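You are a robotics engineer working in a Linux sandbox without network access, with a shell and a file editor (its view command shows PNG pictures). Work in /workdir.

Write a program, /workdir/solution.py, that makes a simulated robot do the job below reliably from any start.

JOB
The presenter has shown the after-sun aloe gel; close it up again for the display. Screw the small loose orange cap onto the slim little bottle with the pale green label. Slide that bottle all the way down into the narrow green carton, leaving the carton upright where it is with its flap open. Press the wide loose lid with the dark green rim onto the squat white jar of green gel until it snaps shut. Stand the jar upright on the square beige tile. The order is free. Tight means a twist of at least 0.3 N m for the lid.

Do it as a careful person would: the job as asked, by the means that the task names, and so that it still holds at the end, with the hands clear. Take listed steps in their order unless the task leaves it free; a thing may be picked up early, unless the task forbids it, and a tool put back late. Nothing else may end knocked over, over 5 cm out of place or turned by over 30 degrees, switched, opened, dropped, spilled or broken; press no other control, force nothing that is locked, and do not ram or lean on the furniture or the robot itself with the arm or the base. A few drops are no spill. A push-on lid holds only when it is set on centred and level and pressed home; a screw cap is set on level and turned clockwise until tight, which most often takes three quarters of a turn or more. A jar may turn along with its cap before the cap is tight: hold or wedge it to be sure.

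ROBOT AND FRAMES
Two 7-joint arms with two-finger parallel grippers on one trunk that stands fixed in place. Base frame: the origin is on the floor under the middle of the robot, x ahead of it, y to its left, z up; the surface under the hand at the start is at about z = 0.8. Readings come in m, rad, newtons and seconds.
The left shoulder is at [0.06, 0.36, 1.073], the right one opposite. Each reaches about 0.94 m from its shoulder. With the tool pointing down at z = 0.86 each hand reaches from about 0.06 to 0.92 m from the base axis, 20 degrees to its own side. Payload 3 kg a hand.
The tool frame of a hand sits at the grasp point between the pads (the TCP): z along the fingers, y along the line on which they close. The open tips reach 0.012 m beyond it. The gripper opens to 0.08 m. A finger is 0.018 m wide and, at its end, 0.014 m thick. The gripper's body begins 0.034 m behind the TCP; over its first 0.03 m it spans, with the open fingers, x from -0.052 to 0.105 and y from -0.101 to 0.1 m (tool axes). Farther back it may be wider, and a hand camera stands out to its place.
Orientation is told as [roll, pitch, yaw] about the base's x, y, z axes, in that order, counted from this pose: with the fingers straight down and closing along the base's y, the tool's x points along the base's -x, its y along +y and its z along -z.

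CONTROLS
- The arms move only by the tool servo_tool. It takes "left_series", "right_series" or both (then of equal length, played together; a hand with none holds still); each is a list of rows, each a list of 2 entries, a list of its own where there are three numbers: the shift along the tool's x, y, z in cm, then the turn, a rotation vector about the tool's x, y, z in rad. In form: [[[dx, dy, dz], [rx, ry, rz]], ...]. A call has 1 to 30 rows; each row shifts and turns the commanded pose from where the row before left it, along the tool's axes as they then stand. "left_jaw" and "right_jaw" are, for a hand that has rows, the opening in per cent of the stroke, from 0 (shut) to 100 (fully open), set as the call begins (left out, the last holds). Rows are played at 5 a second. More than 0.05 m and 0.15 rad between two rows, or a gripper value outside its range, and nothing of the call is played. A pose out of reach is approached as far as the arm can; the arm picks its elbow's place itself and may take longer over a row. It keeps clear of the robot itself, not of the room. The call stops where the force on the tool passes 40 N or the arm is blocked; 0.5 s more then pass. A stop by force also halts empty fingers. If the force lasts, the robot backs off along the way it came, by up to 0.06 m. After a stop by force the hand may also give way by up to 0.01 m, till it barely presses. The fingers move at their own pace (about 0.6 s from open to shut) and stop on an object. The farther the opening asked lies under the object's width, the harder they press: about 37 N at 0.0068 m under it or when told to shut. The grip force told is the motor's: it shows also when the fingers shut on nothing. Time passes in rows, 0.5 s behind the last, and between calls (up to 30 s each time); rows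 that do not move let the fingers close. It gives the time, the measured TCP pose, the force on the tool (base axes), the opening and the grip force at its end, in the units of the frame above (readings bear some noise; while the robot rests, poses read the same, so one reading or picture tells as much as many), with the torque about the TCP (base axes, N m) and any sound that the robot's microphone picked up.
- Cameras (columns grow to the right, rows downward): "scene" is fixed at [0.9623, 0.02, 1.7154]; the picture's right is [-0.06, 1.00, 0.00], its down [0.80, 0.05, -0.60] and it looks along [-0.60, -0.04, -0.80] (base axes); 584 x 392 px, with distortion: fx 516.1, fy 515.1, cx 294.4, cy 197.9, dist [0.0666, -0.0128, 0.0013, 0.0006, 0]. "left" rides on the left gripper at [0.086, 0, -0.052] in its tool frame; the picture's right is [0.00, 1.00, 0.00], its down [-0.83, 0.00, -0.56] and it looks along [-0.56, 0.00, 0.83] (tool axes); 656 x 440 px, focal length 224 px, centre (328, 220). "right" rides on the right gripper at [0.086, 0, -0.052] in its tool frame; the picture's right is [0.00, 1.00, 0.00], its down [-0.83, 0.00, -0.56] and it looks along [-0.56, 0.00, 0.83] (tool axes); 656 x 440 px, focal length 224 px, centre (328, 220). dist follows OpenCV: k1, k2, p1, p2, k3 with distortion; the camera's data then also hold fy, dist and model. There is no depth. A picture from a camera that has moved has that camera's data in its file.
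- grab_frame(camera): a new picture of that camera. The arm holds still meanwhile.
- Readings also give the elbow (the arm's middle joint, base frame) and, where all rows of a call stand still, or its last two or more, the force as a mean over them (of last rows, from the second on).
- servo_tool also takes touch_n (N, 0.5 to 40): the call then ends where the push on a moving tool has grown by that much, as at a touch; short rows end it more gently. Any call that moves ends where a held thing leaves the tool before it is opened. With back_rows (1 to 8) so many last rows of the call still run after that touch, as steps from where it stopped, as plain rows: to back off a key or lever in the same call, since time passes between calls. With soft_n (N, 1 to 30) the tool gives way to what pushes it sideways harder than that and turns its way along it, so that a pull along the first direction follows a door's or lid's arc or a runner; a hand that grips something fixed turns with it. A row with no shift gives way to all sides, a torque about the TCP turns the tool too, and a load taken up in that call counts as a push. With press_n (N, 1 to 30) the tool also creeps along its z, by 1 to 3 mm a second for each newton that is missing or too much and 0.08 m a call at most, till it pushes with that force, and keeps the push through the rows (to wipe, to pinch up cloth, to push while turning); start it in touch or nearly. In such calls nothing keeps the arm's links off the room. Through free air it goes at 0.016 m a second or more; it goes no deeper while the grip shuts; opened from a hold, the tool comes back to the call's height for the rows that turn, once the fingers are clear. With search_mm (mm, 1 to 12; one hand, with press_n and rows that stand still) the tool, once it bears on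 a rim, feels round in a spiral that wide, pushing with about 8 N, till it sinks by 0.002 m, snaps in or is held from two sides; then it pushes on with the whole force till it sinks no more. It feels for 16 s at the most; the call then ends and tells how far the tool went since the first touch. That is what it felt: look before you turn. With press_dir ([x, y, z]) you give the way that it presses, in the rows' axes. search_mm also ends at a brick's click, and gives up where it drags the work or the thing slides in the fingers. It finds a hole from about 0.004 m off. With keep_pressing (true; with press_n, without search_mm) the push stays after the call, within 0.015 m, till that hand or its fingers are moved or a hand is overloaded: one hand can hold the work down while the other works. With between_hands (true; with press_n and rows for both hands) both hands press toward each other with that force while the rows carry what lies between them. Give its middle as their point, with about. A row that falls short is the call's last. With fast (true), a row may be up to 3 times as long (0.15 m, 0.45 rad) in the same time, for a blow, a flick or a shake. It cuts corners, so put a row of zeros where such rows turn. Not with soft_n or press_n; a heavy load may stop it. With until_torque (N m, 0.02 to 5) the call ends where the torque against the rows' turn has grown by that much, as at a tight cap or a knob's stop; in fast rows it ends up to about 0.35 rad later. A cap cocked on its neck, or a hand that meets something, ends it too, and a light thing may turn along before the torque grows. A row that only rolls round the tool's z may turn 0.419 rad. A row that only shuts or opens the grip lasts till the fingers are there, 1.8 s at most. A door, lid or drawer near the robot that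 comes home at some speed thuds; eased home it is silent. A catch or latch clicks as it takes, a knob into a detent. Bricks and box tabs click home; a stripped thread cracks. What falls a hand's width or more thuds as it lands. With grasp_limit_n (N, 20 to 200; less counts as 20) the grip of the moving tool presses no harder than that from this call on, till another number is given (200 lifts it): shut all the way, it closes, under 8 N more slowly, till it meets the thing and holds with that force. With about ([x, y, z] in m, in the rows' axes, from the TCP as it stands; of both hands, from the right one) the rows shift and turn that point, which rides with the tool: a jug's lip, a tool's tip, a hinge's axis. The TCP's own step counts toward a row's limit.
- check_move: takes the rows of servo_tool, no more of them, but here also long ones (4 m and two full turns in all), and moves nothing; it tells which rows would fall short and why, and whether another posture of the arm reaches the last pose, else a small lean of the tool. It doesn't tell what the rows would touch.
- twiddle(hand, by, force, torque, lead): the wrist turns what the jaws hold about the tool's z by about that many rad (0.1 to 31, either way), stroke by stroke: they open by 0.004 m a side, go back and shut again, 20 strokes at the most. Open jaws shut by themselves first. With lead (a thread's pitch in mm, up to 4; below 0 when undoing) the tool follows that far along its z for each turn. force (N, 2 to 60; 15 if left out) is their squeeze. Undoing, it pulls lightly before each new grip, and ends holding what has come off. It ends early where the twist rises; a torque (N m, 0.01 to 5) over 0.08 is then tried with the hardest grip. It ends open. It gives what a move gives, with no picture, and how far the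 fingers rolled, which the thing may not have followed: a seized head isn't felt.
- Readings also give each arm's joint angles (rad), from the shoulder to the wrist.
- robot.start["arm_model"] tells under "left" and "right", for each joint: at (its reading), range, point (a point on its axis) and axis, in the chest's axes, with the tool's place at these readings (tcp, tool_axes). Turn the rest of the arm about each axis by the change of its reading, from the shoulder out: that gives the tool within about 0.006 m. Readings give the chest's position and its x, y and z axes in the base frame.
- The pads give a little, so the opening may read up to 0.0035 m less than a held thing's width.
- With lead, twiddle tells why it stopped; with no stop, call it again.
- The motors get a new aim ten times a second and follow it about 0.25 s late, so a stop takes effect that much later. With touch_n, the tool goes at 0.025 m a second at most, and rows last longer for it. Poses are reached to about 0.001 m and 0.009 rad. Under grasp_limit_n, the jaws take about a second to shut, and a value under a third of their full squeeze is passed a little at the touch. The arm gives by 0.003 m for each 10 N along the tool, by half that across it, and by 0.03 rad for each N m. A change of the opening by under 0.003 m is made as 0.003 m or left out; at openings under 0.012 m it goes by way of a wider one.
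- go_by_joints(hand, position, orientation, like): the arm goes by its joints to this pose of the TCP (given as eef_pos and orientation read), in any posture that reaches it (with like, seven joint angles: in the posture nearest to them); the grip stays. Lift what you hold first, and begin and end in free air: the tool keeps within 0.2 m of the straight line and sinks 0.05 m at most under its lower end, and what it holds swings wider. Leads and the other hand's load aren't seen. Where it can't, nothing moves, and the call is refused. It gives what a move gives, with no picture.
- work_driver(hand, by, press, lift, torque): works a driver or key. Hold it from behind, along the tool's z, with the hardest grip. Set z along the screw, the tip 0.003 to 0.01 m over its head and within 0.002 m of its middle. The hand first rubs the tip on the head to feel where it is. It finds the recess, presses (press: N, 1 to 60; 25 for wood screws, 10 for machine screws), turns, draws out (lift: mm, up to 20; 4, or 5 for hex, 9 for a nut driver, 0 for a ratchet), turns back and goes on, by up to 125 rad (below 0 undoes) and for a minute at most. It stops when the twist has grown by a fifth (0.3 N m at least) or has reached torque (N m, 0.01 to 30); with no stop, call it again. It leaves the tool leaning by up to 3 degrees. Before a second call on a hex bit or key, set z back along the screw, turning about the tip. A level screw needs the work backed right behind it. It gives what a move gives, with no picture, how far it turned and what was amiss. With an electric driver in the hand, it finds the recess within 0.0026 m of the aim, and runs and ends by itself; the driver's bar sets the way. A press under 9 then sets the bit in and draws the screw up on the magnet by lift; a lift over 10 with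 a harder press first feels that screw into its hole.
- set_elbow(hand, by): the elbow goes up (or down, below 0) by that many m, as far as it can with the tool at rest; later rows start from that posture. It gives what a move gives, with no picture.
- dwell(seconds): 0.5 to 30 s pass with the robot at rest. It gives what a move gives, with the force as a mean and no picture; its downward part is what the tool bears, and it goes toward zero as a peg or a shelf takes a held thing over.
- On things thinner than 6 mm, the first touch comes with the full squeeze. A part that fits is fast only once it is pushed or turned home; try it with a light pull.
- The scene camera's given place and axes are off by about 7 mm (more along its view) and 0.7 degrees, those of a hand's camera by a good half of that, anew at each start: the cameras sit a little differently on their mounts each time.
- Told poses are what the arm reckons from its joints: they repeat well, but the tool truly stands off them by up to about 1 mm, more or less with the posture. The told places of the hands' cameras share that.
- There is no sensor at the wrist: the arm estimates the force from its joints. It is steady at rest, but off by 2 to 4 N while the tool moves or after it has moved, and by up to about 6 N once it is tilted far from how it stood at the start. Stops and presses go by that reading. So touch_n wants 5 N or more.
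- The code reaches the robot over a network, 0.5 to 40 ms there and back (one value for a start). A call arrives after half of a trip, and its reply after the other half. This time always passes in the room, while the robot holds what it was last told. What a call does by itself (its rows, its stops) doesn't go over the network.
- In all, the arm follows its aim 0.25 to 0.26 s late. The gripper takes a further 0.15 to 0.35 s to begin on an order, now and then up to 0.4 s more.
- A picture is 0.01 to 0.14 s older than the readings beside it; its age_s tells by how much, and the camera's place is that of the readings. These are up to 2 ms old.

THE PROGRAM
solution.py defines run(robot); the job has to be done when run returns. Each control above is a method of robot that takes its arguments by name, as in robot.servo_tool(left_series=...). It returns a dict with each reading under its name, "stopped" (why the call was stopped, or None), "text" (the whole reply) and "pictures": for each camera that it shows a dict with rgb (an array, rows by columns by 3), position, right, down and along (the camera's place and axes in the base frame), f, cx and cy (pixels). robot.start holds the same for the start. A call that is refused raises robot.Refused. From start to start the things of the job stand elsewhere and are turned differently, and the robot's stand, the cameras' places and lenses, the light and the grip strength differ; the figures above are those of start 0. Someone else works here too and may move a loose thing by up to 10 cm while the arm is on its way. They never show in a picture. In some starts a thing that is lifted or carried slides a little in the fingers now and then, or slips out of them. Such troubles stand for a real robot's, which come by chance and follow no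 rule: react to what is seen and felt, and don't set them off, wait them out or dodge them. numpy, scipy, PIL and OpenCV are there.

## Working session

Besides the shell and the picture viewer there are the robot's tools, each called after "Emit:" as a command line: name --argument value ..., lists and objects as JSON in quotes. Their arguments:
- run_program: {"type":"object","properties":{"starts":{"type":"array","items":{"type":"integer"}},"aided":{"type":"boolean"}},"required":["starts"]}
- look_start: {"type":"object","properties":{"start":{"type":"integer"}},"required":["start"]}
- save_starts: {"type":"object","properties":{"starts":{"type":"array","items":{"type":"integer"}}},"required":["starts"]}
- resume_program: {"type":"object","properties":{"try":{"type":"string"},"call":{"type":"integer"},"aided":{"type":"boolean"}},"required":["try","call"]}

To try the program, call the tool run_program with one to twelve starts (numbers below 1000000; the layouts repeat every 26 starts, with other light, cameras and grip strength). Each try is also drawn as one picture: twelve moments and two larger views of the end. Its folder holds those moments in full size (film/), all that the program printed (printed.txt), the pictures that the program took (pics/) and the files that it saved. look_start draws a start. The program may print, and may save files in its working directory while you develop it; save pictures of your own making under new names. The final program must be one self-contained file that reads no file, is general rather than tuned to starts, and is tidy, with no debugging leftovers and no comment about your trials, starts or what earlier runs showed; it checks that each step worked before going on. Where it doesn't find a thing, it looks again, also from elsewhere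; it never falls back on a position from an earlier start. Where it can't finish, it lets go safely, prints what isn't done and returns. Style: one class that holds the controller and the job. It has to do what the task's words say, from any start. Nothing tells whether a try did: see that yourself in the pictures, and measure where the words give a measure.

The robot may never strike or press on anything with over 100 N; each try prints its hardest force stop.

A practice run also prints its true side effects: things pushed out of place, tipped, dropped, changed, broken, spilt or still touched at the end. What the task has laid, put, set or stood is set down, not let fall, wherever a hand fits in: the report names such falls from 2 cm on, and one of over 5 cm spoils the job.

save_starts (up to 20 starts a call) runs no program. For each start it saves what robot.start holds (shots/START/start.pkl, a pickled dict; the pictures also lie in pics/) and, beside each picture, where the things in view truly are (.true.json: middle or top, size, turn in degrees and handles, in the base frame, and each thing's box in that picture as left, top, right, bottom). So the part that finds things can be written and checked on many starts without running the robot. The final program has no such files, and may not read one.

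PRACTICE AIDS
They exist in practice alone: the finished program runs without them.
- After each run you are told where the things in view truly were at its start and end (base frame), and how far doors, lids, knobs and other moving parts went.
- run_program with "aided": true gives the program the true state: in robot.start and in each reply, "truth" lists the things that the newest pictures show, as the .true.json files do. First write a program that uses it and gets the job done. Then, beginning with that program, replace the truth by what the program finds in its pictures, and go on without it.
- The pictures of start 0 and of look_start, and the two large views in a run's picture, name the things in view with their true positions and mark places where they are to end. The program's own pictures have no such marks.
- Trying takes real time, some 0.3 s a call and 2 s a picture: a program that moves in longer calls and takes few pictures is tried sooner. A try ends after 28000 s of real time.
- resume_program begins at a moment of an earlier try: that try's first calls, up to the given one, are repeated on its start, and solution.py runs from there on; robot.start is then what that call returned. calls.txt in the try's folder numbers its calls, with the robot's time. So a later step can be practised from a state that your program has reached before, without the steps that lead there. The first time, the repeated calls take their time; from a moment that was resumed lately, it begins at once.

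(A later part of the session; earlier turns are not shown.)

Emit:
run_program --starts '[1062,1058]' --aided true

```text
start 1062: the program ran to its end; ended at 710 s after 404 calls; force stops 0; side effects: none; picture: runs/011_start1062/film.png
truly, at the start (base frame, m): aloe gel bottle middle [0.526, 0.077, 0.861], turned -53.0 degrees; gel carton top [0.433, 0.073, 0.802], turned -166.0 degrees; aloe gel jar middle [0.543, 0.182, 0.825], turned 93.0 degrees; swatch tile middle [0.522, -0.346, 0.806], turned -21.0 degrees; gel carton tuck flap middle [0.447, 0.017, 0.95], turned to 19.5 degrees (shut 0.0, open 80.0); gel carton lid middle [0.443, 0.034, 0.94], turned to 170.0 degrees (shut 0.0, open 170.0); lid middle [0.48, 0.28, 0.808], turned -90.0 degrees; lid middle [0.65, -0.04, 0.805], turned -90.0 degrees; gel carton middle [0.433, 0.073, 0.868], turned -166.0 degrees; blue shuttlecock middle [0.755, -0.218, 0.821], turned 25.0 degrees; pink shuttlecock middle [0.768, -0.116, 0.821], turned -41.0 degrees; face mask sachet middle [0.82, 0.202, 0.802]; blue badminton racket middle [0.861, 0.334, 0.814], turned 110.0 degrees; diving mask middle [0.817, -0.386, 0.85], turned -90.0 degrees; face mask sachet middle [0.812, 0.085, 0.804]; face mask sachet middle [0.885, 0.172, 0.814]
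truly, at the end (base frame, m): aloe gel bottle middle [0.43, 0.071, 0.863], turned 102.0 degrees; gel carton top [0.433, 0.073, 0.802], turned -166.0 degrees; aloe gel jar middle [0.522, -0.35, 0.837], turned 16.0 degrees; swatch tile middle [0.522, -0.346, 0.806], turned -21.0 degrees; water mist bottle trigger middle [0.58, -0.619, 0.98], turned to -0.0 degrees (shut 0.0, open 20.0); makeup brush middle [0.42, -0.58, 0.816], turned -70.0 degrees; water mist bottle middle [0.58, -0.65, 0.912], turned -90.0 degrees; lid middle [0.522, -0.35, 0.86], turned -117.0 degrees
truly, parts that move: gel carton tuck flap turns from 0 (shut) to 80 (open) degrees: 19.5 at the start, 19.5 to 19.6 on the way, 19.6 at the end; gel carton lid turns from 0 (shut) to 170 (open) degrees: 170 at the start, 170 to 170 on the way, 170 at the end; water mist bottle trigger turns from 0 (shut) to 20 (open) degrees: -0 at the start, -0 to -0 on the way, -0 at the end; body mask box lid turns from 0 (shut) to 170 (open) degrees: -0 at the start, -0 to -0 on the way, -0 at the end; face mask box lid turns from 0 (shut) to 170 (open) degrees: -0 at the start, -0 to -0 on the way, -0 at the end
Setback: the tile is not to be seen
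Setback: the tile is not to be seen
Setback: the tile is not to be seen
Setback: the tile is not to be seen
Setback: the tile is not to be seen
Setback: the tile is not to be seen
Setback: the tile is not to be seen
Setback: the tile is not to be seen
Setback: the tile is not to be seen
Not done: the jar is not shut and on its tile

start 1058: the program ran to its end; ended at 723 s after 421 calls; force stops 0; side effects: none; picture: runs/011_start1058/film.png
truly, at the start (base frame, m): aloe gel bottle middle [0.406, 0.239, 0.861], turned -47.0 degrees; gel carton top [0.471, -0.08, 0.802], turned 40.0 degrees; aloe gel jar middle [0.504, 0.169, 0.825], turned -172.0 degrees; swatch tile middle [0.539, -0.232, 0.806], turned 170.0 degrees; gel carton lid middle [0.445, -0.049, 0.94], turned to 170.0 degrees (shut 0.0, open 170.0); gel carton tuck flap middle [0.434, -0.036, 0.95], turned to 19.5 degrees (shut 0.0, open 80.0); gel carton middle [0.471, -0.08, 0.868], turned 40.0 degrees; lid middle [0.65, -0.09, 0.805], turned -90.0 degrees; lid middle [0.48, 0.23, 0.808], turned -90.0 degrees; pink shuttlecock middle [0.768, -0.166, 0.821], turned -41.0 degrees; blue shuttlecock middle [0.755, -0.268, 0.821], turned 25.0 degrees; face mask box lid middle [1.004, -0.105, 1.005], turned to -0.0 degrees (shut 0.0, open 170.0); face mask sachet middle [0.848, -0.04, 0.807]; face mask sachet middle [0.85, -0.04, 0.802]; face mask sachet middle [0.812, 0.035, 0.804]; diving mask middle [0.817, -0.435, 0.85], turned -90.0 degrees
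truly, at the end (base frame, m): gel carton top [0.471, -0.08, 0.802], turned 40.0 degrees; aloe gel jar middle [0.54, -0.23, 0.837], turned 165.0 degrees; swatch tile middle [0.539, -0.232, 0.806], turned 170.0 degrees; water mist bottle trigger middle [0.58, -0.669, 0.98], turned to -0.0 degrees (shut 0.0, open 20.0); makeup brush middle [0.42, -0.63, 0.816], turned -70.0 degrees; water mist bottle middle [0.58, -0.7, 0.912], turned -90.0 degrees
truly, parts that move: gel carton lid turns from 0 (shut) to 170 (open) degrees: 170 at the start, 170 to 170 on the way, 170 at the end; gel carton tuck flap turns from 0 (shut) to 80 (open) degrees: 19.5 at the start, 19.5 to 19.5 on the way, 19.5 at the end; face mask box lid turns from 0 (shut) to 170 (open) degrees: -0 at the start, -0 to -0 on the way, -0 at the end; water mist bottle trigger turns from 0 (shut) to 20 (open) degrees: -0 at the start, -0 to -0 on the way, -0 at the end; kitchen scale tare button slides from 0 (shut) to 2 (open) mm: -0 at the start, -0 to -0 on the way, -0 at the end; body mask box lid turns from 0 (shut) to 170 (open) degrees: -0 at the start, -0 to -0 on the way, -0 at the end
Setback: the tile is not to be seen
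Setback: the tile is not to be seen
Setback: the tile is not to be seen
Setback: the tile is not to be seen
Setback: the tile is not to be seen
Setback: the tile is not to be seen
Setback: the tile is not to be seen
Setback: the tile is not to be seen
Setback: the tile is not to be seen
Not done: the jar is not shut and on its tile
```

```bash
cd /workdir/runs && grep '#' 011_start1062/out.txt | grep -v shot | head -32 | cut -c1-330; grep -n "set_on\|screw\|twist" 011_start1062/out.txt | cut -c1-200 | head -40; awk '/survey/{print $1,$2}' 011_start1062/out.txt | sed -n '1p;12,16p'
```

```text
  # found {'tile': (0.82, [0.9, -3.1, 0.0], 0.0), 'carton': (0.93, [0.8, -0.3, 0.0], 0.0), 'bottle': (0.87, [0.6, -0.7, 0.0], 0.0), 'jar': (0.91, [0.9, -0.3, -0.5], 0.0), 'lid': (0.84, [0.7, -1.2, 0.0], 0.0), 'cap': (0.96, [1.1, -0.7, 0.0], 0.0)} missing [] 2132
  # saw bottle True (0.93, [0.0, -0.1, 0.0]) []
  # saw bottle True (0.93, [0.1, -0.0, 0.0]) []
  # held bottle 0.94 [ 0.0002 -0.0009 -0.1189 -0.0083 -0.0278  0.    ] [-1.2, -0.2, 1.9]
  # saw None False None []
  # saw cap True (1.0, [0.6, -0.5, 0.0]) []
  # saw cap True (1.0, [0.1, -0.1, 0.0]) []
  # held cap 0.81 [-0.0006  0.     -0.0139  0.0002 -0.0016  0.    ] [-0.2, 0.7, -0.2]
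  # saw None False None []
  # held cap 0.96 [-0.0009  0.0001 -0.0134 -0.0001 -0.0045  0.    ] [0.0, -0.5, 1.0]
  # saw bottle True (0.93, [-0.0, -0.0, 0.0]) []
  # held capped bottle 0.91 [ 0.0004 -0.0002 -0.1234 -0.0005 -0.0095  0.    ] [-0.6, -0.2, -0.1]
  # saw None False None []
  # held capped bottle 0.96 [ 0.0006 -0.0003 -0.1239 -0.0023 -0.0068  0.    ] [0.5, 1.0, -0.2]
  # saw None False None []
  # held capped bottle 0.87 [ 0.0012 -0.0016 -0.1294 -0.0127 -0.0072  0.    ] [0.4, -1.3, -0.6]
  # saw carton True (0.82, [0.2, -1.0, 0.0]) []
  # saw lid True (0.92, [-0.7, -0.2, 0.0]) []
  # saw lid True (0.82, [0.3, 0.0, 0.0]) []
  # held lid 0.96 [-0.0002  0.     -0.0131 -0.0077 -0.002   0.    ] [0.3, 0.1, -0.3]
  # saw None False None []
  # held lid 0.98 [-0.0002  0.     -0.0131 -0.0069 -0.0018  0.    ] [-0.2, 0.0, 0.2]
  # saw jar True (0.93, [-0.2, -0.3, -0.5]) []
  # held shut jar 0.92 [-0.     -0.0002 -0.0571 -0.0045 -0.0042  0.    ] [0.2, -0.4, -0.9]
  # saw tile True (0.87, [-0.3, -3.3, 0.0]) []
  # found {'full carton': (0.92, [0.8, -0.0, 0.0], 0.0), 'shut jar': (0.61, [0.2, -12.1, -12.5], 0.0)} missing [('tile', 0.27)] 2029
  # found {'full carton': (0.92, [0.8, -0.0, 0.0], 0.0), 'shut jar': (0.57, [-2.6, -7.3, -12.5], 0.0)} missing [('tile', 0.32)] 2035
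  # found {'full carton': (0.92, [0.4, -0.3, 0.0], 0.0), 'shut jar': (0.53, [-1.8, -7.3, -12.5], 0.0)} missing [('tile', 0.33)] 2692
  # SETBACK RuntimeError: the tile is not to be seen
  # found {'full carton': (0.95, [0.2, 0.2, 0.0], 0.0), 'shut jar': (0.7, [0.1, -12.3, -12.5], 0.0)} missing [('tile', 0.28)] 2023
  # found {'full carton': (0.95, [0.2, 0.2, 0.0], 0.0), 'shut jar': (0.53, [-1.4, -1.6, -1.0], 1.6)} missing [('tile', 0.32)] 2033
  # found {'full carton': (0.93, [0.3, -0.0, 0.0], 0.0), 'shut jar': (0.52, [-1.4, -9.0, -12.5], 0.0)} missing [('tile', 0.34)] 2693
57:46 t62 screw_cap_on/set_on l [0.6359,0.1019,0.9395][0.0,0.0,1.192] F[0.1,-0.4,-0.3] Tz0.06 o0.0227 g42.9   cap[0.636,0.101,0.934]y4t0
58:47 t64 set_on/touch l [0.6368,0.1014,0.9264][0.0,0.003,1.192] F[-0.7,-1.1,0.0] Tz0.09 o0.0227 g42.4 TOUCH  bottle[0.637,0.101,0.861]y-86t0 cap[0.637,0.101,0.921]y4t0
59:48 t65 pack_bottle/screw_cap_on l [0.6364,0.1015,0.9264][-0.001,0.003,1.192] F[-0.7,-1.5,2.8] Tz0.08 o0.0227 g42.5   bottle[0.637,0.101,0.861]y-86t1 cap[0.636,0.101,0.921]y4t0
60:49 t72 screw_cap_on/screw l [0.6359,0.1005,0.9238][0.002,0.0,-2.318] F[1.4,-0.3,5.6] Tz0.03 o0.0227 g43.2   bottle[0.636,0.101,0.861]y-95t0 cap[0.636,0.101,0.918]y163t0
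61:50 t74 screw_cap_on/screw l [0.6355,0.1008,0.9233][0.007,-0.002,2.676] F[-1.9,-0.2,7.5] Tz0.07 o0.0227 g42.9   bottle[0.636,0.1,0.861]y-118t0 cap[0.636,0.101,0.918]y89t0
62:51 t76 pack_bottle/screw_cap_on l [0.6353,0.102,0.9593][0.005,0.0,2.675] F[0.6,0.5,-0.9] Tz-0.03 o0.0227 g43.5   bottle[0.636,0.102,0.897]y-118t0 cap[0.636,0.102,0.953]y89t0
78:63 t97 twist/screw l [0.6008,0.1,1.0378][0.005,0.012,0.459] F[-0.3,-0.5,-0.4] Tz-0.13 o0.0227 g42.5 stopped in row 4 (left hand): the torque grew by the amount asked; the commanded pose is now the 
79:64 t98 twist/screw l [0.601,0.1002,1.0377][0.002,0.011,0.318] F[0.0,0.8,-1.6] Tz0.69 o0.0227 g43.0   bottle[0.6,0.099,0.975]y131t1 cap[0.601,0.1,1.032]y-46t1
80:65 t99 twist/screw l [0.6015,0.1004,1.0377][0.003,0.016,0.153] F[1.3,-0.1,0.0] Tz0.55 o0.0227 g42.6   bottle[0.6,0.1,0.975]y131t1 cap[0.6,0.1,1.032]y-50t1
81:66 t100 twist/screw l [0.6004,0.0998,1.0377][0.005,0.014,0.0] F[-1.2,2.0,-1.5] Tz0.71 o0.0227 g43.2   bottle[0.6,0.099,0.975]y131t1 cap[0.601,0.1,1.032]y-50t1
82:67 t101 twist/screw l [0.6009,0.1,1.0378][0.003,0.012,-0.164] F[0.0,-0.8,-1.4] Tz0.62 o0.023 g42.9   bottle[0.6,0.1,0.975]y131t1 cap[0.6,0.1,1.032]y-50t0
83:68 t102 twist/screw l [0.6005,0.0999,1.0378][0.003,0.01,-0.326] F[0.3,-0.2,-2.4] Tz0.45 o0.0227 g43.1   bottle[0.6,0.099,0.976]y131t1 cap[0.601,0.1,1.032]y-50t1
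84:69 t102 twist/screw l [0.6003,0.1,1.038][0.003,0.009,-0.305] F[-1.0,0.8,-1.8] Tz0.04 o0.0227 g42.9   bottle[0.6,0.099,0.976]y132t1 cap[0.6,0.1,1.032]y-48t1
121:98 t148 shut_jar/set_on r [0.5425,0.1815,0.8668][0.001,-0.002,1.283] F[-1.2,0.6,-0.4] Tz0.09 o0.071 g42.6   lid[0.542,0.181,0.858]y-40t0
122:99 t150 set_on/touch r [0.5432,0.182,0.857][0.012,0.005,1.283] F[0.0,0.0,-1.1] Tz0.18 o0.071 g43.5 TOUCH snap jar[0.543,0.181,0.825]y93t0 lid[0.543,0.181,0.848]y-40t0
1 t2
# shot
13 t20
# shot
15 t24
16 t26
```

```bash
cd /workdir/dev && cat build.sh && ls src && cat src/a_head.py
```

```text
#!/bin/bash
# build.sh final | build.sh TAIL
cd /workdir/dev/src
if [ "$1" = final ]; then cat a_head.py b_motion.py c_vision.py d_job.py z_run.py > ../../solution.py
else cat a_head.py b_motion.py c_vision.py d_job.py x_dev.py y_$1.py > ../../solution.py; fi
python -m py_compile ../../solution.py && wc -l ../../solution.py
a_head.py
b_motion.py
c_vision.py
d_job.py
x_aided.py
x_dev.py
y_plain.py
z_run.py
from contextlib import suppress
from itertools import combinations
from types import SimpleNamespace

import cv2
import numpy as np
from scipy.ndimage import binary_opening, map_coordinates
from scipy.optimize import least_squares
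from scipy.spatial.transform import Rotation

HANDS = ("left", "right")
OTHER = {"left": "right", "right": "left"}
SIDE = {"left": 1.0, "right": -1.0}
DOWN = np.diag([-1.0, 1.0, -1.0])
STILL = [[0.0, 0.0, 0.0], [0.0, 0.0, 0.0]]
STROKE = 0.08
TIP = 0.012
TABLE = 0.8

# Radius and height of the round things.
ROUND = {"cap": (0.012, 0.016), "bottle": (0.015, 0.122), "capped bottle": (0.015, 0.126),
         "lid": (0.036, 0.0095), "jar": (0.032, 0.049), "shut jar": (0.036, 0.053)}
# Height of the TCP over the thing's foot, the width gripped there and the opening to come with.
GRIP = {"cap": (0.0142, 0.024, 0.044), "bottle": (0.121, 0.0175, 0.044),
        "capped bottle": (0.124, 0.024, 0.044), "lid": (0.0142, 0.072, 0.08),
        "jar": (0.035, 0.064, 0.08), "shut jar": (0.05, 0.072, 0.08)}
# The top part of a thing that has been closed, and the height of its foot.
TOP = {"capped bottle": ("cap", 0.11), "shut jar": ("lid", 0.044)}
PARTS = {"capped bottle": ("cap",), "shut jar": ("lid",), "full carton": ("bottle", "cap")}
CARTON = (0.020, 0.023, 0.136)
TILE = (0.06, 0.012)
LEANS = (-0.45, -0.3, -0.15, 0.15, 0.3)
STEEP = (0.8,)
# The hand and the wrist without the fingers: low and high corners of boxes in the tool frame.
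HAND_BOXES = [[-0.026, -0.104, -0.125, 0.026, 0.104, -0.034],
              [-0.053, -0.018, -0.088, 0.0, 0.018, -0.048],
              [0.0, -0.016, -0.105, 0.108, 0.016, -0.05],
              [-0.047, -0.047, -0.31, 0.047, 0.047, -0.11],
              [-0.03, -0.097, -0.168, 0.03, 0.097, -0.11]]

# A hand camera's place and axes as built, in the hand's frame (the base's axes when it points down).
MOUNT = (DOWN @ [0.0864, 0.0, -0.0521], DOWN @ [[0, -0.8269, -0.5623], [1, 0, 0], [0, -0.5623, 0.8269]])
# Ranges of log(red / green), log(blue / green) and log(green), each less the cloth's.
COLOURS = {"cloth": ((-0.03, 0.03), (-0.03, 0.03), (-0.9, 0.6)),
           "beige": ((0.06, 0.14), (-0.12, -0.02), (-0.7, 0.5)),
           "orange": ((0.0, 0.35), (-1.5, -0.38), (-1.1, 0.6)),
           "amber": ((-0.07, 0.35), (-1.5, -0.14), (-1.1, 0.8)),
           "teal": ((-1.2, -0.28), (0.03, 0.35), (-2.5, -0.3)),
           "white": ((-0.24, -0.07), (0.0, 0.2), (-0.7, 0.7)),
           "pale": ((-0.27, -0.1), (-0.3, -0.08), (-0.8, 0.7)),
           "deep": ((-0.5, -0.14), (-0.4, 0.1), (-3.0, -0.35))}
COLOUR_SLACK = (0.025, 0.03, 0.15)
SURE = 0.5


def turn_of(pose):
    """The rotation of a pose [x, y, z, roll, pitch, yaw], a hand's or a thing's."""
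    return Rotation.from_euler("xyz", pose[..., 3:]).as_matrix()


def axes(pose):
    """The tool's axes, as columns."""
    return turn_of(pose) @ DOWN


def placed(points, pose):
    """Points of a thing's own frame where they are at its pose, or at each of several."""
    return points @ np.swapaxes(turn_of(pose), -1, -2) + pose[..., None, :3]


def wrapped(angle):
    return (angle + np.pi) % (2 * np.pi) - np.pi


def raised(pose, by):
    return pose + np.array([0.0, 0.0, by, 0.0, 0.0, 0.0])


def backed(pose, by):
    """The pose drawn back along the fingers."""
    return pose - np.r_[by * axes(pose)[:, 2], 0.0, 0.0, 0.0]


def between(start, goal, step, turn):
    """Evenly spaced poses after start, up to goal."""
    change = goal - start
    count = np.ceil(max(np.linalg.norm(change[:3]) / step, np.abs(change[3:]).sum() / turn, 1.0))
    return [start + change * share for share in np.arange(1, count + 1) / count]


def circle(count):
    angle = np.linspace(0.0, 2 * np.pi, count, endpoint=False)
    return np.c_[np.cos(angle), np.sin(angle), np.zeros(count)]


def drum(radius, *heights, count=36):
    return np.vstack([radius * circle(count) + [0, 0, z] for z in heights])


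def block(low, high, counts=(2, 2, 2)):
    """A grid of points that fills a box."""
    return np.stack(np.meshgrid(*map(np.linspace, low, high, counts)), -1).reshape(-1, 3)


def finger_boxes(gap):
    return [[-0.0105, min(s * gap / 2, s * (gap / 2 + thick)), back, 0.0105, max(s * gap / 2, s * (gap / 2 + thick)), front]
            for s in (-1, 1) for thick, back, front in ((0.016, -0.014, TIP), (0.029, -0.036, -0.014))]


def altered(view, **changes):
    return SimpleNamespace(**{**vars(view), **changes})


def eye(view):
    return placed(view.mount[0], view.pose)[0]


def project(view, points):
    local = (points - eye(view)) @ (turn_of(view.pose) @ view.mount[1])
    return view.focal * local[..., :2] / np.maximum(local[..., 2:], 1e-3) + view.centre


def pixels(image, at):
    """The image's values at these points; beyond it, those of its border."""
    at = np.clip(at + 0.5, 0, np.array(image.shape[::-1]) - 1).astype(int)
    return image[at[..., 1], at[..., 0]]


def masked(view, solids):
    """The view less what these convex solids cover."""
    free = view.free.copy()
    for points in solids:
        outline = cv2.convexHull(np.clip(project(view, points), -3000, 3000).round().astype(np.int32))
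        cv2.fillConvexPoly(free, outline, 0)
        cv2.polylines(free, [outline], True, 0, 4)
    return altered(view, free=free)


# A surface is a row [point, normal] for each of its samples.

def facing(points, normal):
    return np.c_[points, np.broadcast_to(normal, points.shape)]


def wall(radius, low, high):
    return facing(drum(radius, *np.linspace(low, high, 3), count=12), drum(1.0, 0, 0, 0, count=12))


def disc(inner, outer, height, up=1.0):
    return facing(np.vstack([drum(inner, height, count=6), drum(outer, height, count=10)]), [0, 0, up])


def panel(low, high):
    return facing(block(low, high, (4, 4, 1)), [0, 0, 1.0])


def carton_walls(low, high):
    return np.vstack([facing(block(np.r_[side - along, low], np.r_[side + along, high], counts), np.r_[np.sign(side), 0])
                      for s in (-1, 1) for side, along, counts in (
                          (np.array([s * CARTON[0], 0]), [0, 0.019], (1, 3, 3)),
                          (np.array([0, s * CARTON[1]]), [0.016, 0], (3, 1, 3)))])


def lid_surfaces(foot):
    return [("white", disc(0.008, 0.022, foot + 0.008)),
            ("teal", np.vstack([disc(0.03, 0.032, foot + 0.009), wall(0.035, foot + 0.003, foot + 0.006)]))]


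def cap_surfaces(foot):
    side = wall(0.011, foot + 0.003, foot + 0.013)
    return [("amber", np.vstack([disc(0.003, 0.008, foot + 0.016), disc(0.003, 0.008, foot, -1.0), side])), ("orange", side)]


def lid_outlines(foot):
    return [("dark", facing(drum(0.0348, foot, foot + 0.0083), 0.0)), ("light", facing(drum(0.0258, foot + 0.0077), [0, 0, 1.0]))]


CARTON_SOLIDS = [block([-CARTON[0], -CARTON[1], 0.0], CARTON, (4, 4, 11)),
                 np.array([[CARTON[0] + out, y, CARTON[2] + up] for y in np.linspace(-CARTON[1], CARTON[1], 4)
                           for out, up in ((0.0, 0.0), (0.013, 0.003), (0.026, 0.005), (0.04, 0.008), (0.042, 0.022))])]
# Points all over the convex parts of each thing.
SOLIDS = {name: [drum(radius, *np.linspace(0, height, 2 + int(height / 0.015)), count=6 + int(radius * 450))]
          for name, (radius, height) in ROUND.items()}
SOLIDS.update({"carton": CARTON_SOLIDS, "full carton": CARTON_SOLIDS,
               "tile": [block([-TILE[0], -TILE[0], TILE[1]], [TILE[0], TILE[0], TILE[1]], (13, 13, 1))]})
BODY = [("pale", wall(0.014, 0.03, 0.07)), ("white", np.vstack([wall(0.014, 0.008, 0.018), wall(0.014, 0.082, 0.096)]))]
BOX = [("pale", carton_walls(0.025, 0.128)), ("pale", panel([0.025, -0.018, 0.139], [0.054, 0.018, 0.139]))]
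# The coloured surfaces by which each thing is known. The middle of the first is the one to look for.
SURFACES = {
    "cap": cap_surfaces(0.0),
    "bottle": BODY + [("deep", disc(0.001, 0.003, 0.122)), ("amber", facing(drum(0.0108, 0.1062, count=12), 0.7 * circle(12) + [0, 0, 0.3]))],
    "capped bottle": cap_surfaces(0.11) + BODY,
    "lid": lid_surfaces(0.0),
    "jar": [("deep", disc(0.006, 0.016, 0.04)), ("white", np.vstack([wall(0.031, 0.012, 0.044), disc(0.031, 0.031, 0.049)]))],
    "shut jar": lid_surfaces(0.044) + [("white", wall(0.031, 0.008, 0.028))],
    "carton": [("deep", panel([-0.012, -0.015, 0.136], [0.012, 0.015, 0.136]))] + BOX,
    "full carton": [("amber", disc(0.002, 0.005, 0.128))] + BOX,
    "tile": [("beige", panel([-0.035, -0.055, 0.012], [0.055, 0.055, 0.012])),
             ("white", panel([-0.057, -0.055, 0.012], [-0.044, 0.055, 0.012]))],
}
LABEL = ("pale", np.vstack([facing(drum(0.0152, 0.0245), [0, 0, 1.0]), facing(drum(0.0152, 0.075), [0, 0, -1.0])]))
OPENING = ("dark", facing(block([-0.0177, -0.0208, 0.136], [0.0177, 0.0208, 0.136], (2, 2, 1)), 0.0))
PADS = [block([-0.009, s * 0.04, -0.0095], [0.0102, s * 0.0492, 0.0046]) for s in (-1, 1)]
# Convex parts with a clear outline. A corner counts unless its normal is turned from the camera.
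OUTLINES = {
    "cap": [("orange", facing(drum(0.0116, 0.0003, 0.0154), 0.0))],
    "bottle": [LABEL, ("dark", facing(drum(0.0076, 0.122), [0, 0, 1.0])), ("orange", facing(drum(0.01185, 0.105), circle(36)))],
    "capped bottle": [LABEL, ("orange", facing(drum(0.0118, 0.1046, 0.1254), 0.0))],
    "lid": lid_outlines(0.0),
    "jar": [("dark", facing(drum(0.03045, 0.049), circle(36)))],
    "shut jar": lid_outlines(0.044),
    "carton": [OPENING],
    "full carton": [OPENING],
    "tile": [("beige", facing(block([-0.04, -0.06, 0.012], [0.06, 0.06, 0.012], (2, 2, 1)), 0.0))],
    "pads": [("dark", facing(pad - MOUNT[0], pad * [0, 1, 0] * (np.abs(pad) < 0.045))) for pad in PADS],
}


class AloeGelJob:
    def __init__(self, robot):
        self.robot = robot
        self.now = dict(robot.start)
        self.aim = {hand: self.pose(hand) for hand in HANDS}
        self.gap = {hand: STROKE for hand in HANDS}
        self.load = {hand: None for hand in HANDS}
        self.mount = {}
        self.at = {}
        self.clutter = np.zeros((0, 3))
        self.heard = ""
        self.begun = set()
        self.made_fast = set()
        self.upset = False
        self.slant = 0.0
        self.chance = np.random.default_rng(0)
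```

```bash
cd /workdir/dev && cat src/b_motion.py
```

```text
    # ---- Moving ----

    def pose(self, hand):
        """The measured pose, its yaw counted on through the wrist's whole range."""
        pose = np.array(self.now[hand + "_eef_pos"] + self.now[hand + "_orientation"], float)
        middle = self.mid_yaw(hand, pose)
        pose[5] = middle + wrapped(pose[5] - middle)
        return pose

    def opening(self, hand):
        return self.now[hand + "_opening"]

    def servo(self, hand, rows, **options):
        """Plays rows with one hand and returns why they were stopped, if they were."""
        reply = self.robot.servo_tool(**{hand + "_series": rows}, **options)
        self.now.update(reply)
        self.heard += str(reply.get("heard", ""))
        return reply["stopped"]

    def glide(self, hand, *goals, step=0.045, turn=0.14, **options):
        """Goes through the goals in straight lines; returns why it stopped early, or None."""
        path = [self.aim[hand]]
        for goal in goals:
            path += between(path[-1], goal, step, turn)
        for first in range(0, len(path) - 1, 30):
            part = path[first:first + 31]
            rows = [[(axes(a).T @ (b - a)[:3] * 100).tolist(),
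                     Rotation.from_matrix(axes(a).T @ axes(b)).as_rotvec().tolist()]
                    for a, b in zip(part, part[1:])]
            stopped = self.servo(hand, rows, **options)
            self.aim[hand] = self.pose(hand) if stopped else part[-1]
            if stopped:
                return stopped
        return None

    def move(self, hand, *goals, **options):
        """A move through free air, which has to arrive."""
        for way in (goals, goals[-1:]):
            stopped = self.glide(hand, *way, **options)
            self.check_loads()
            miss = self.pose(hand) - self.aim[hand]
            if stopped or np.linalg.norm(miss[:3]) > 0.012:
                raise RuntimeError(f"the {hand} hand did not arrive: {stopped or 'out of reach'}")
            self.aim[hand] = self.aim[hand] + 0.6 * miss
            if np.linalg.norm(miss[:3]) < 0.0025:
                return

    def touch(self, hand, goal, force=6.0, step=0.004):
        """Creeps toward the goal; true if something was met on the way."""
        stopped = self.glide(hand, goal, step=step, touch_n=force)
        self.check_loads()
        return bool(stopped)

    def jaws(self, hand, gap):
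        self.gap[hand] = gap
        if self.servo(hand, [STILL], **{hand + "_jaw": 100 * gap / STROKE}):
            self.aim[hand] = self.pose(hand)
            raise RuntimeError(f"the {hand} fingers met something")

    def check_loads(self):
        for hand in HANDS:
            if self.load[hand] and self.opening(hand) < 0.5 * self.gap[hand]:
                name, self.load[hand] = self.load[hand][0], None
                raise RuntimeError(f"the {name} slipped out of the {hand} hand")

    # ---- Reach ----

    def chain(self, hand, joints):
        """The TCP, the tool's axes, and each joint's point and axis at these joint angles."""
        model = self.robot.start["arm_model"][hand]
        turn, shift = np.eye(3), np.array(self.robot.start["chest position"])
        points, directions = [], []
        for point, axis, angle in zip(model["point"], model["axis"], joints - model["at"]):
            points.append(turn @ point + shift)
            directions.append(turn @ axis)
            step = cv2.Rodrigues(directions[-1] * angle)[0]
            turn, shift = step @ turn, step @ (shift - points[-1]) + points[-1]
        return turn @ model["tcp"] + shift, turn @ np.transpose(model["tool_axes"]), np.array(points), np.array(directions)

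    def posture(self, hand, pose):
        """Joint angles, elbow up and well inside their ranges, that reach the pose; else None."""
        joints = np.array(self.robot.start["arm_model"][hand]["at"])
        low, high = np.transpose(self.robot.start["arm_model"][hand]["range"]) + [[0.1], [-0.1]]
        low[3] = 0.7
        home = np.array(self.robot.start[hand + "_eef_pos"] + self.robot.start[hand + "_orientation"])
        for goal in between(home, pose, 0.1, 0.35) + [pose] * 6:
            tcp, tool, points, directions = self.chain(hand, joints)
            miss = np.r_[goal[:3] - tcp, Rotation.from_matrix(axes(goal) @ tool.T).as_rotvec()]
            jacobian = np.vstack([np.cross(directions, tcp - points).T, directions.T])
            upright = -0.3 * joints * (np.arange(7) == 2)
            change = np.linalg.solve(jacobian @ jacobian.T + 1e-4 * np.eye(6), miss - jacobian @ upright)
            joints = np.clip(joints + upright + jacobian.T @ change, low, high)
        return joints if np.linalg.norm(miss) < 0.003 else None

    def reaches(self, hand, *poses):
        return all(self.posture(hand, pose) is not None for pose in poses)

    def shoulder(self, hand):
        return self.chain(hand, np.zeros(7))[2][0]

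    def bearing(self, hand, point):
        return np.arctan2(*(point[:2] - self.shoulder(hand)[:2])[::-1])

    def mid_yaw(self, hand, point):
        """The yaw over the point at which the last joint is in the middle of its range."""
        return self.bearing(hand, point) - SIDE[hand] * np.pi / 4

    # ---- Room ----

    def obstacles(self, skip=()):
        return np.vstack([placed(solid, self.at[name]) for name in self.at if name not in skip for solid in SOLIDS[name]]
                         + [np.zeros((0, 3))])

    def room(self, hand, poses, points, gap, laden=False, aloft=False):
        """The least distance of the hand from the points and the table, which only aloft counts for fingers and load."""
        boxes = HAND_BOXES + finger_boxes(gap)
        if laden and self.load[hand]:
            name, grip = self.load[hand]
            solid = placed(SOLIDS[name][0], grip) @ DOWN
            boxes = boxes + [np.r_[solid.min(axis=0), solid.max(axis=0)]]
        boxes = np.array(boxes)
        middle, half = (boxes[:, 3:] + boxes[:, :3]) / 2, (boxes[:, 3:] - boxes[:, :3]) / 2
        shoulder, least = self.shoulder(hand), 0.1
        for pose in poses:
            tool = axes(pose)
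            lowest = pose[2] + middle @ tool[2] - half @ np.abs(tool[2])
            least = min(least, lowest[:None if aloft else len(HAND_BOXES)].min() - TABLE)
            near = points[np.linalg.norm(points - pose[:3] + 0.1 * tool[:, 2], axis=1) < 0.3]
            if not len(near):
                continue
            beyond = np.abs(((near - pose[:3]) @ tool)[:, None] - middle) - half
            least = min(least, np.linalg.norm(np.maximum(beyond, 0), axis=2).min())
            flange = pose[:3] - 0.207 * tool[:, 2]
            across = np.cross(tool[:, 2], shoulder + [0, 0, 0.3] - flange)
            across /= np.linalg.norm(across)
            wrist = near - flange - 0.088 * np.cross(across, tool[:, 2])
            wrist -= np.outer(np.clip(wrist @ across, -0.08, 0.08), across)
            least = min(least, np.linalg.norm(wrist, axis=1).min() - 0.06)
        return least

    def stance(self, hand, point, gap, skip=(), leans=(0.0,), yaws=None, rise=0.05, least=0.01, laden=False):
        """The roomiest pose with the TCP at the point that the hand can come straight in to, or None."""
        points, bearing, middle = self.obstacles(skip), self.bearing(hand, point), self.mid_yaw(hand, point)
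        yaws = middle + np.radians(np.arange(-150, 151, 10)) if yaws is None else middle + wrapped(np.array(yaws) - middle)
        ranked = []
        for lean in leans:
            for yaw in yaws[np.abs(yaws - middle) < 2.7]:
                pose = np.r_[point[:2], point[2] + TIP * (np.cos(lean) - 1) + 0.0105 * abs(np.sin(lean)), 0.0, lean, yaw]
                way = [backed(pose, by) for by in (0.0, 0.02, 0.045, 0.07, 0.1, 0.13, 0.16)]
                room = self.room(hand, way, points, gap, laden)
                if room >= least:
                    merit = min(room, 0.035) + 0.5 * min(self.room(hand, way[:1], self.clutter, gap, laden), 0.02)
                    ranked.append((0.003 * abs(yaw - bearing - self.slant) + 0.03 * abs(lean) - merit, pose))
        ranked.sort(key=lambda entry: entry[0])
        return next((pose for _, pose in ranked[:40] if self.reaches(hand, pose, backed(pose, rise))), None)

    def travel(self, hand, goal):
        """Goes back, across and in to the goal, no higher than it takes to keep clear."""
        start, points = self.aim[hand], np.vstack([self.obstacles(), self.clutter])
        for height in np.arange(min(start[2], goal[2]), 1.3, 0.02):
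            ends = [backed(pose, max(height - pose[2], 0.0)) for pose in (start, goal)]
            way = between(*ends, 0.015, 0.1)
            if (self.room(hand, way, points, self.gap[hand], laden=True, aloft=True) > 0.02
                    and self.reaches(hand, *way[len(way) // 2::len(way)])):
                goals = [pose for pose, end in zip(ends, (start, goal)) if pose[2] > end[2]]
                return self.move(hand, *goals, goal, step=0.03 if self.load[hand] else 0.045)
        raise RuntimeError(f"the {hand} hand has no clear way")

    def park(self, hand):
        rest = np.array([0.33, 0.56 * SIDE[hand], 1.2, 0.0, 0.0, 0.0])
        if np.abs(self.aim[hand] - rest).max() < 0.03:
            return
        if self.aim[hand][2] < 1.06:
            back = backed(self.aim[hand], min(1.06 - self.aim[hand][2], 0.16))
            self.glide(hand, back, raised(back, 1.06 - back[2]))
        self.move(hand, rest)
```

```bash
cd /workdir/dev && cat src/c_vision.py
```

```text
    # ---- Seeing ----

    def look(self, hand):
        """A new picture of the hand's camera, sorted by colours that are judged against the cloth's."""
        picture = self.robot.grab_frame(camera=hand)["pictures"][hand]
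        rgb = np.asarray(picture["rgb"], np.float32)
        red, green, blue = cv2.split(np.log(cv2.GaussianBlur(rgb, (0, 0), 0.8) + 12))
        tone = np.dstack([red - green, blue - green, green])
        some = tone[:280:4, ::4].reshape(-1, 3)
        cloth = some[np.all((some > [0.05, -0.35, 4.4]) & (some < [0.35, 0.0, 6.0]), axis=1)]
        tone -= np.median(cloth if len(cloth) else some, axis=0)
        colour = {}
        for name, ranges in COLOURS.items():
            beyond = (tone - np.clip(tone, *np.float32(ranges).T)) / np.float32(COLOUR_SLACK)
            colour[name] = np.exp(-0.5 * np.einsum("ijk,ijk->ij", beyond, beyond))
        rgb = cv2.GaussianBlur(rgb, (0, 0), 0.6)
        grey = rgb @ np.float32([0.5, 0.3, 0.2])
        shade = {"light": grey, "dark": -grey, "orange": rgb[..., 0] - rgb[..., 2],
                 "pale": tone @ np.float32([-200, -350, 0]), "beige": tone @ np.float32([500, -300, 0])}
        free = np.zeros(grey.shape, np.uint8)
        free[3:-45, 3:-3] = 1
        view = SimpleNamespace(pose=self.pose(hand), mount=MOUNT, focal=picture["f"], colour=colour, shade=shade,
                               centre=np.array([picture["cx"], picture["cy"]]) - 0.5, free=free)
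        if hand not in self.mount:
            self.mount[hand] = self.calibrate(view)
        view.mount = self.mount[hand]
        return masked(view, [placed(block(box[:3], box[3:]) @ DOWN, view.pose) for box in finger_boxes(self.opening(hand))])

    def calibrate(self, view):
        """Works out how the camera sits on its mount from where it sees the open finger pads."""
        view = altered(view, pose=np.zeros(6))
        edges = self.edges(view, "pads", np.r_[MOUNT[0], 0, 0, 0], 2.0)
        shifts = MOUNT[0] + block([-0.012] * 3, [0.012] * 3, (25, 25, 25))
        at, grey = project(view, edges[:, :3] + shifts[:, None]), np.log(view.shade["light"] + 20)
        contrast = np.clip(pixels(grey, at + 2 * edges[:, 3:5]) - pixels(grey, at - 2 * edges[:, 3:5]), 0, 0.6)
        place, support = self.fit([view], "pads", np.r_[shifts[contrast.sum(1).argmax()], 0, 0, 0], 0.004 * np.eye(6))
        return MOUNT[0] - (place[:3] - MOUNT[0]) @ turn_of(place), turn_of(place).T @ MOUNT[1]

    def likeness(self, views, name, places):
        """How well, from 0 to 1, the thing's colours are seen at each place in its two best views."""
        scores, turns = [], turn_of(places)
        for view in views:
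            logs = parts = shown = turned = 0.0
            camera = np.einsum("ni,nij->nj", eye(view) - places[:, :3], turns)
            for colour, surface in SURFACES[name]:
                ray = camera[:, None] - surface[:, :3]
                weight = np.maximum((ray * surface[:, 3:]).sum(2) / np.linalg.norm(ray, axis=2) - 0.1, 0.0)
                at = project(view, surface[:, :3] @ turns.swapaxes(1, 2) + places[:, None, :3])
                seen = weight * pixels(view.free, at)
                share = (seen * pixels(view.colour[colour], at)).sum(1) / (seen.sum(1) + 1e-9)
                count = np.minimum(seen.sum(1), 1.0)
                logs, parts = logs + count * np.log(share + 0.02), parts + count
                shown, turned = shown + seen.sum(1), turned + weight.sum(1)
            scores.append(np.exp(logs / (parts + 1e-9)) * np.minimum(shown / (0.6 * turned + 1e-9), 1.0))
        return np.sort(scores, axis=0)[-2:].mean(axis=0)

    def edges(self, view, name, place, reach):
        """Rows of: a point on the thing's outline, its normal in the picture, the edge along that, its strength."""
        found = []
        for shade, corners in OUTLINES[name]:
            at = project(view, placed(corners[:, :3], place))
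            shown = (((eye(view) - place[:3]) @ turn_of(place) - corners[:, :3]) * corners[:, 3:]).sum(1) >= 0
            ring = cv2.convexHull(at.astype(np.float32), returnPoints=False)[:, 0]
            points, normals = [np.zeros((0, 3))], [np.zeros((0, 2))]
            for a, b in zip(ring, np.roll(ring, -1)):
                length = np.linalg.norm(at[b] - at[a])
                if 0.3 < length < 1000 and (shown[a] or shown[b]):
                    shares = (np.arange(1 + length // 3)[:, None] + 0.5) / (1 + length // 3)
                    points.append(corners[a, :3] + shares * (corners[b] - corners[a])[:3])
                    normals.append(np.ones_like(shares) * (at[b] - at[a])[::-1] * [1, -1] / length)
            points, normals = np.vstack(points), np.vstack(normals)
            at, steps = project(view, placed(points, place)), np.arange(-reach - 1, reach + 1.1, 0.5)
            line = at[:, None] + steps[:, None] * normals[:, None]
            profile = map_coordinates(view.shade[shade], [line[..., 1], line[..., 0]], order=1, mode="nearest")
            drop, steps = np.maximum(profile[:, :-2] - profile[:, 2:], 1e-3), steps[1:-1]
            peak = np.argmax(drop * np.exp(-0.5 * (steps / reach) ** 2), axis=1)
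            near = drop ** 2 * (np.abs(np.arange(len(steps)) - peak[:, None]) <= 2)
            edge = (at * normals).sum(1) + near @ steps / near.sum(1)
            strength = np.clip(np.sqrt(near.max(1)) / 16 - 0.2, 0.0, 1.0)
            found.append(np.c_[points, normals, edge, strength][pixels(view.free, at) > 0])
        return np.vstack(found)

    def fit(self, views, name, place, ways):
        """Fits the outlines to the edges by changing the place in these ways, each of a likely size.

        Gives the place, and the share of the outlines that edges bear out."""
        def misses(step):
            return np.concatenate([(project(view, placed(rows[:, :3], place + step @ ways)) * rows[:, 3:5]).sum(1) - rows[:, 5]
                                   for view, rows in zip(views, edges)])

        step = np.zeros(len(ways))
        for reach in (5.0, 3.0, 2.0):
            edges = [self.edges(view, name, place + step @ ways, reach) for view in views]
            strength = np.vstack(edges)[:, 6]
            step = least_squares(lambda step: np.r_[misses(step) * strength, 2 * step], step, loss="cauchy", ftol=1e-4).x
        return place + step @ ways, (strength * np.exp(-0.5 * misses(step) ** 2)).sum() / (len(strength) + 1)

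    def judge(self, views, name, place, ways):
        place, support = self.fit(views, name, place, np.array(ways))
        return self.likeness(views, name, place[None])[0] * np.sqrt(support), place

    def search(self, views, name, rest, reach):
        """Score and place of the best match within that reach in x and y, resting as in the place given."""
        colour, surface = SURFACES[name][0]
        key = np.array([0.0, 0.0, surface[:, 2].mean()])
        half = np.r_[reach * np.ones(2), 0.0]
        spots = placed(key, rest) + block(-half, half, (half / 0.002).astype(int) + 1)
        hits = sum(pixels(view.colour[colour] * view.free, project(view, spots)) > 0.4 for view in views)
        if not hits.any():
            return 0.0, rest
        turns = name not in ROUND or 0 < rest[4] < np.pi
        spots = self.chance.choice(spots, min(hits.sum() * (2 + 8 * turns), 2500), p=hits ** 2 / (hits ** 2).sum())
        tries = np.c_[spots, np.tile(rest[3:], (len(spots), 1))]
        tries[1::2, 5] += turns * self.chance.uniform(-np.pi, np.pi, len(tries) // 2)
        for scatter in (0.006, 0.004, 0.002, 0.001, 0.0):
            places = np.c_[tries[:, :3] - turn_of(tries) @ key, tries[:, 3:]]
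            best = np.argsort(-self.likeness(views, name, places))[:40]
            nudges = self.chance.normal(size=(8, len(best), 6)) * scatter * [1, 1, 0, 0, 0, 30 * turns]
            tries = np.vstack([tries[best], *(tries[best] + nudges)])
        return self.judge(views, name, places[best[0]], np.diag([0.004, 0.004, 0, 0, 0, 0.1])[[0, 1, 5] if turns else [0, 1]])

    def rests(self, name):
        """Where a thing may rest, on the table or the tile, with the reach; after a mishap also fallen over."""
        grounds = [([0.575, 0.0, TABLE], np.array([0.325, 0.52]))]
        if "tile" in self.at and name in ROUND:
            grounds.append((self.at["tile"][:3] + [0, 0, TILE[1]], TILE[0]))
        stands = [(0.0, 0.0)]
        if self.upset and name in ("cap", "bottle", "capped bottle", "shut jar"):
            stands += [(ROUND[name][0], np.pi / 2)] + [(ROUND[name][1], np.pi)] * (name == "cap")
        return [(raised(np.r_[ground, 0.0, pitch, 0.0], up), reach) for ground, reach in grounds for up, pitch in stands]

    def find_things(self, views):
        """Finds the things of the job anew and maps the rest; gives the names of those not found."""
        self.at, missing = {}, []
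        for name, *closed in (("tile",), ("carton", "full carton"), ("bottle", "capped bottle"),
                              ("jar", "shut jar"), ("lid",), ("cap",)):
            if any(name in PARTS.get(whole, ()) for whole in self.at):
                continue
            score, place, found = max(((*self.search(views, shape, *rest), shape)
                                       for shape in [name, *self.begun.intersection(closed)]
                                       for rest in self.rests(shape)), key=lambda match: match[0])
            if score < SURE:
                missing.append(name)
                continue
            self.at[found] = place
            if found != "tile":
                views = [masked(view, [placed(solid, place) for solid in SOLIDS[found]]) for view in views]
        cells = block([0.2, -0.55, TABLE], [0.92, 0.55, TABLE], (73, 111, 1))
        seen = sum(pixels(view.free, project(view, cells)) for view in views)
        bare = sum(pixels(view.free * np.maximum(view.colour["cloth"], view.colour["beige"]), project(view, cells)) for view in views)
        taken = binary_opening((bare < 0.25 * seen).reshape(111, 73), np.ones((2, 2))).ravel()
        self.clutter = cells[taken] + [0, 0, 0.025]
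        return missing

    def survey(self):
        """Looks the table over with both hands' cameras, from more places while something is missing."""
        views = []
        for x, z, pitch, ys in ((0.55, 1.13, 0.35, (0.3, 0.06)), (0.66, 1.1, 0.2, (0.2,)), (0.45, 1.1, 0.6, (0.18,))):
            for hand in HANDS:
                self.park(OTHER[hand])
                self.park(hand)
                self.jaws(hand, STROKE)
                for y in ys:
                    self.move(hand, np.array([x, y * SIDE[hand], z, 0.0, pitch, 0.0]))
                    views.append(self.look(hand))
            self.park(hand)
            if not self.find_things(views):
                return

    def observe(self, hand, wanted=None):
        """Looks at the hand's load and at all that is in view; true if the wanted thing is seen."""
        view, seen = self.look(hand), False
        if self.load[hand]:
            self.inspect(hand, altered(view, pose=np.zeros(6)))
            view = masked(view, [placed(SOLIDS[self.load[hand][0]][0], self.held(hand, view.pose))])
        for name, place in self.at.items():
            score, found = self.search([view], name, place, 0.012)
            if score < SURE + 0.1:
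                score, found = max((score, found), self.search([view], name, place, 0.12), key=lambda match: match[0])
            if name == wanted and score > SURE:
                self.at[name], seen = found, True
            elif score > SURE + 0.1 and np.linalg.norm((found - place)[:2]) > 0.015:
                self.at[name] = found
        return seen

    def inspect(self, hand, view):
        """Measures how the load sits in the fingers, where it may have slid, and whether all of it came along."""
        name, grip = self.load[hand]
        parts = [(name, grip)]
        if name in TOP:
            parts.append((TOP[name][0], np.r_[placed(np.array([0.0, 0.0, TOP[name][1]]), grip)[0], grip[3:]]))
        for part, place in parts:
            roll, pitch = (np.r_[np.cross(turn, place[:3]), turn] for turn in np.eye(3)[:2])
            ways = [*np.diag([0.002, 0.001, 0.003, 0, 0, 0])[:3], 0.01 * roll, 0.02 * pitch]
            score, found = self.judge([view], part, place, ways)
            if score < 0.8:
                score, found = max([(score + 0.05, found)] + [
                    self.judge([view], part, raised(place, slide) + swing * pitch, ways)
                    for slide in (0.003, 0.0, -0.003, -0.006, -0.009) for swing in (0.0, -0.07, 0.07)], key=lambda match: match[0])
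            if score > SURE + 0.05:
                self.load[hand] = (part, found)
                if part != name:
                    raise RuntimeError(f"only the {part} came along")
                return
        raise RuntimeError(f"the {name} does not sit well in the fingers")
```

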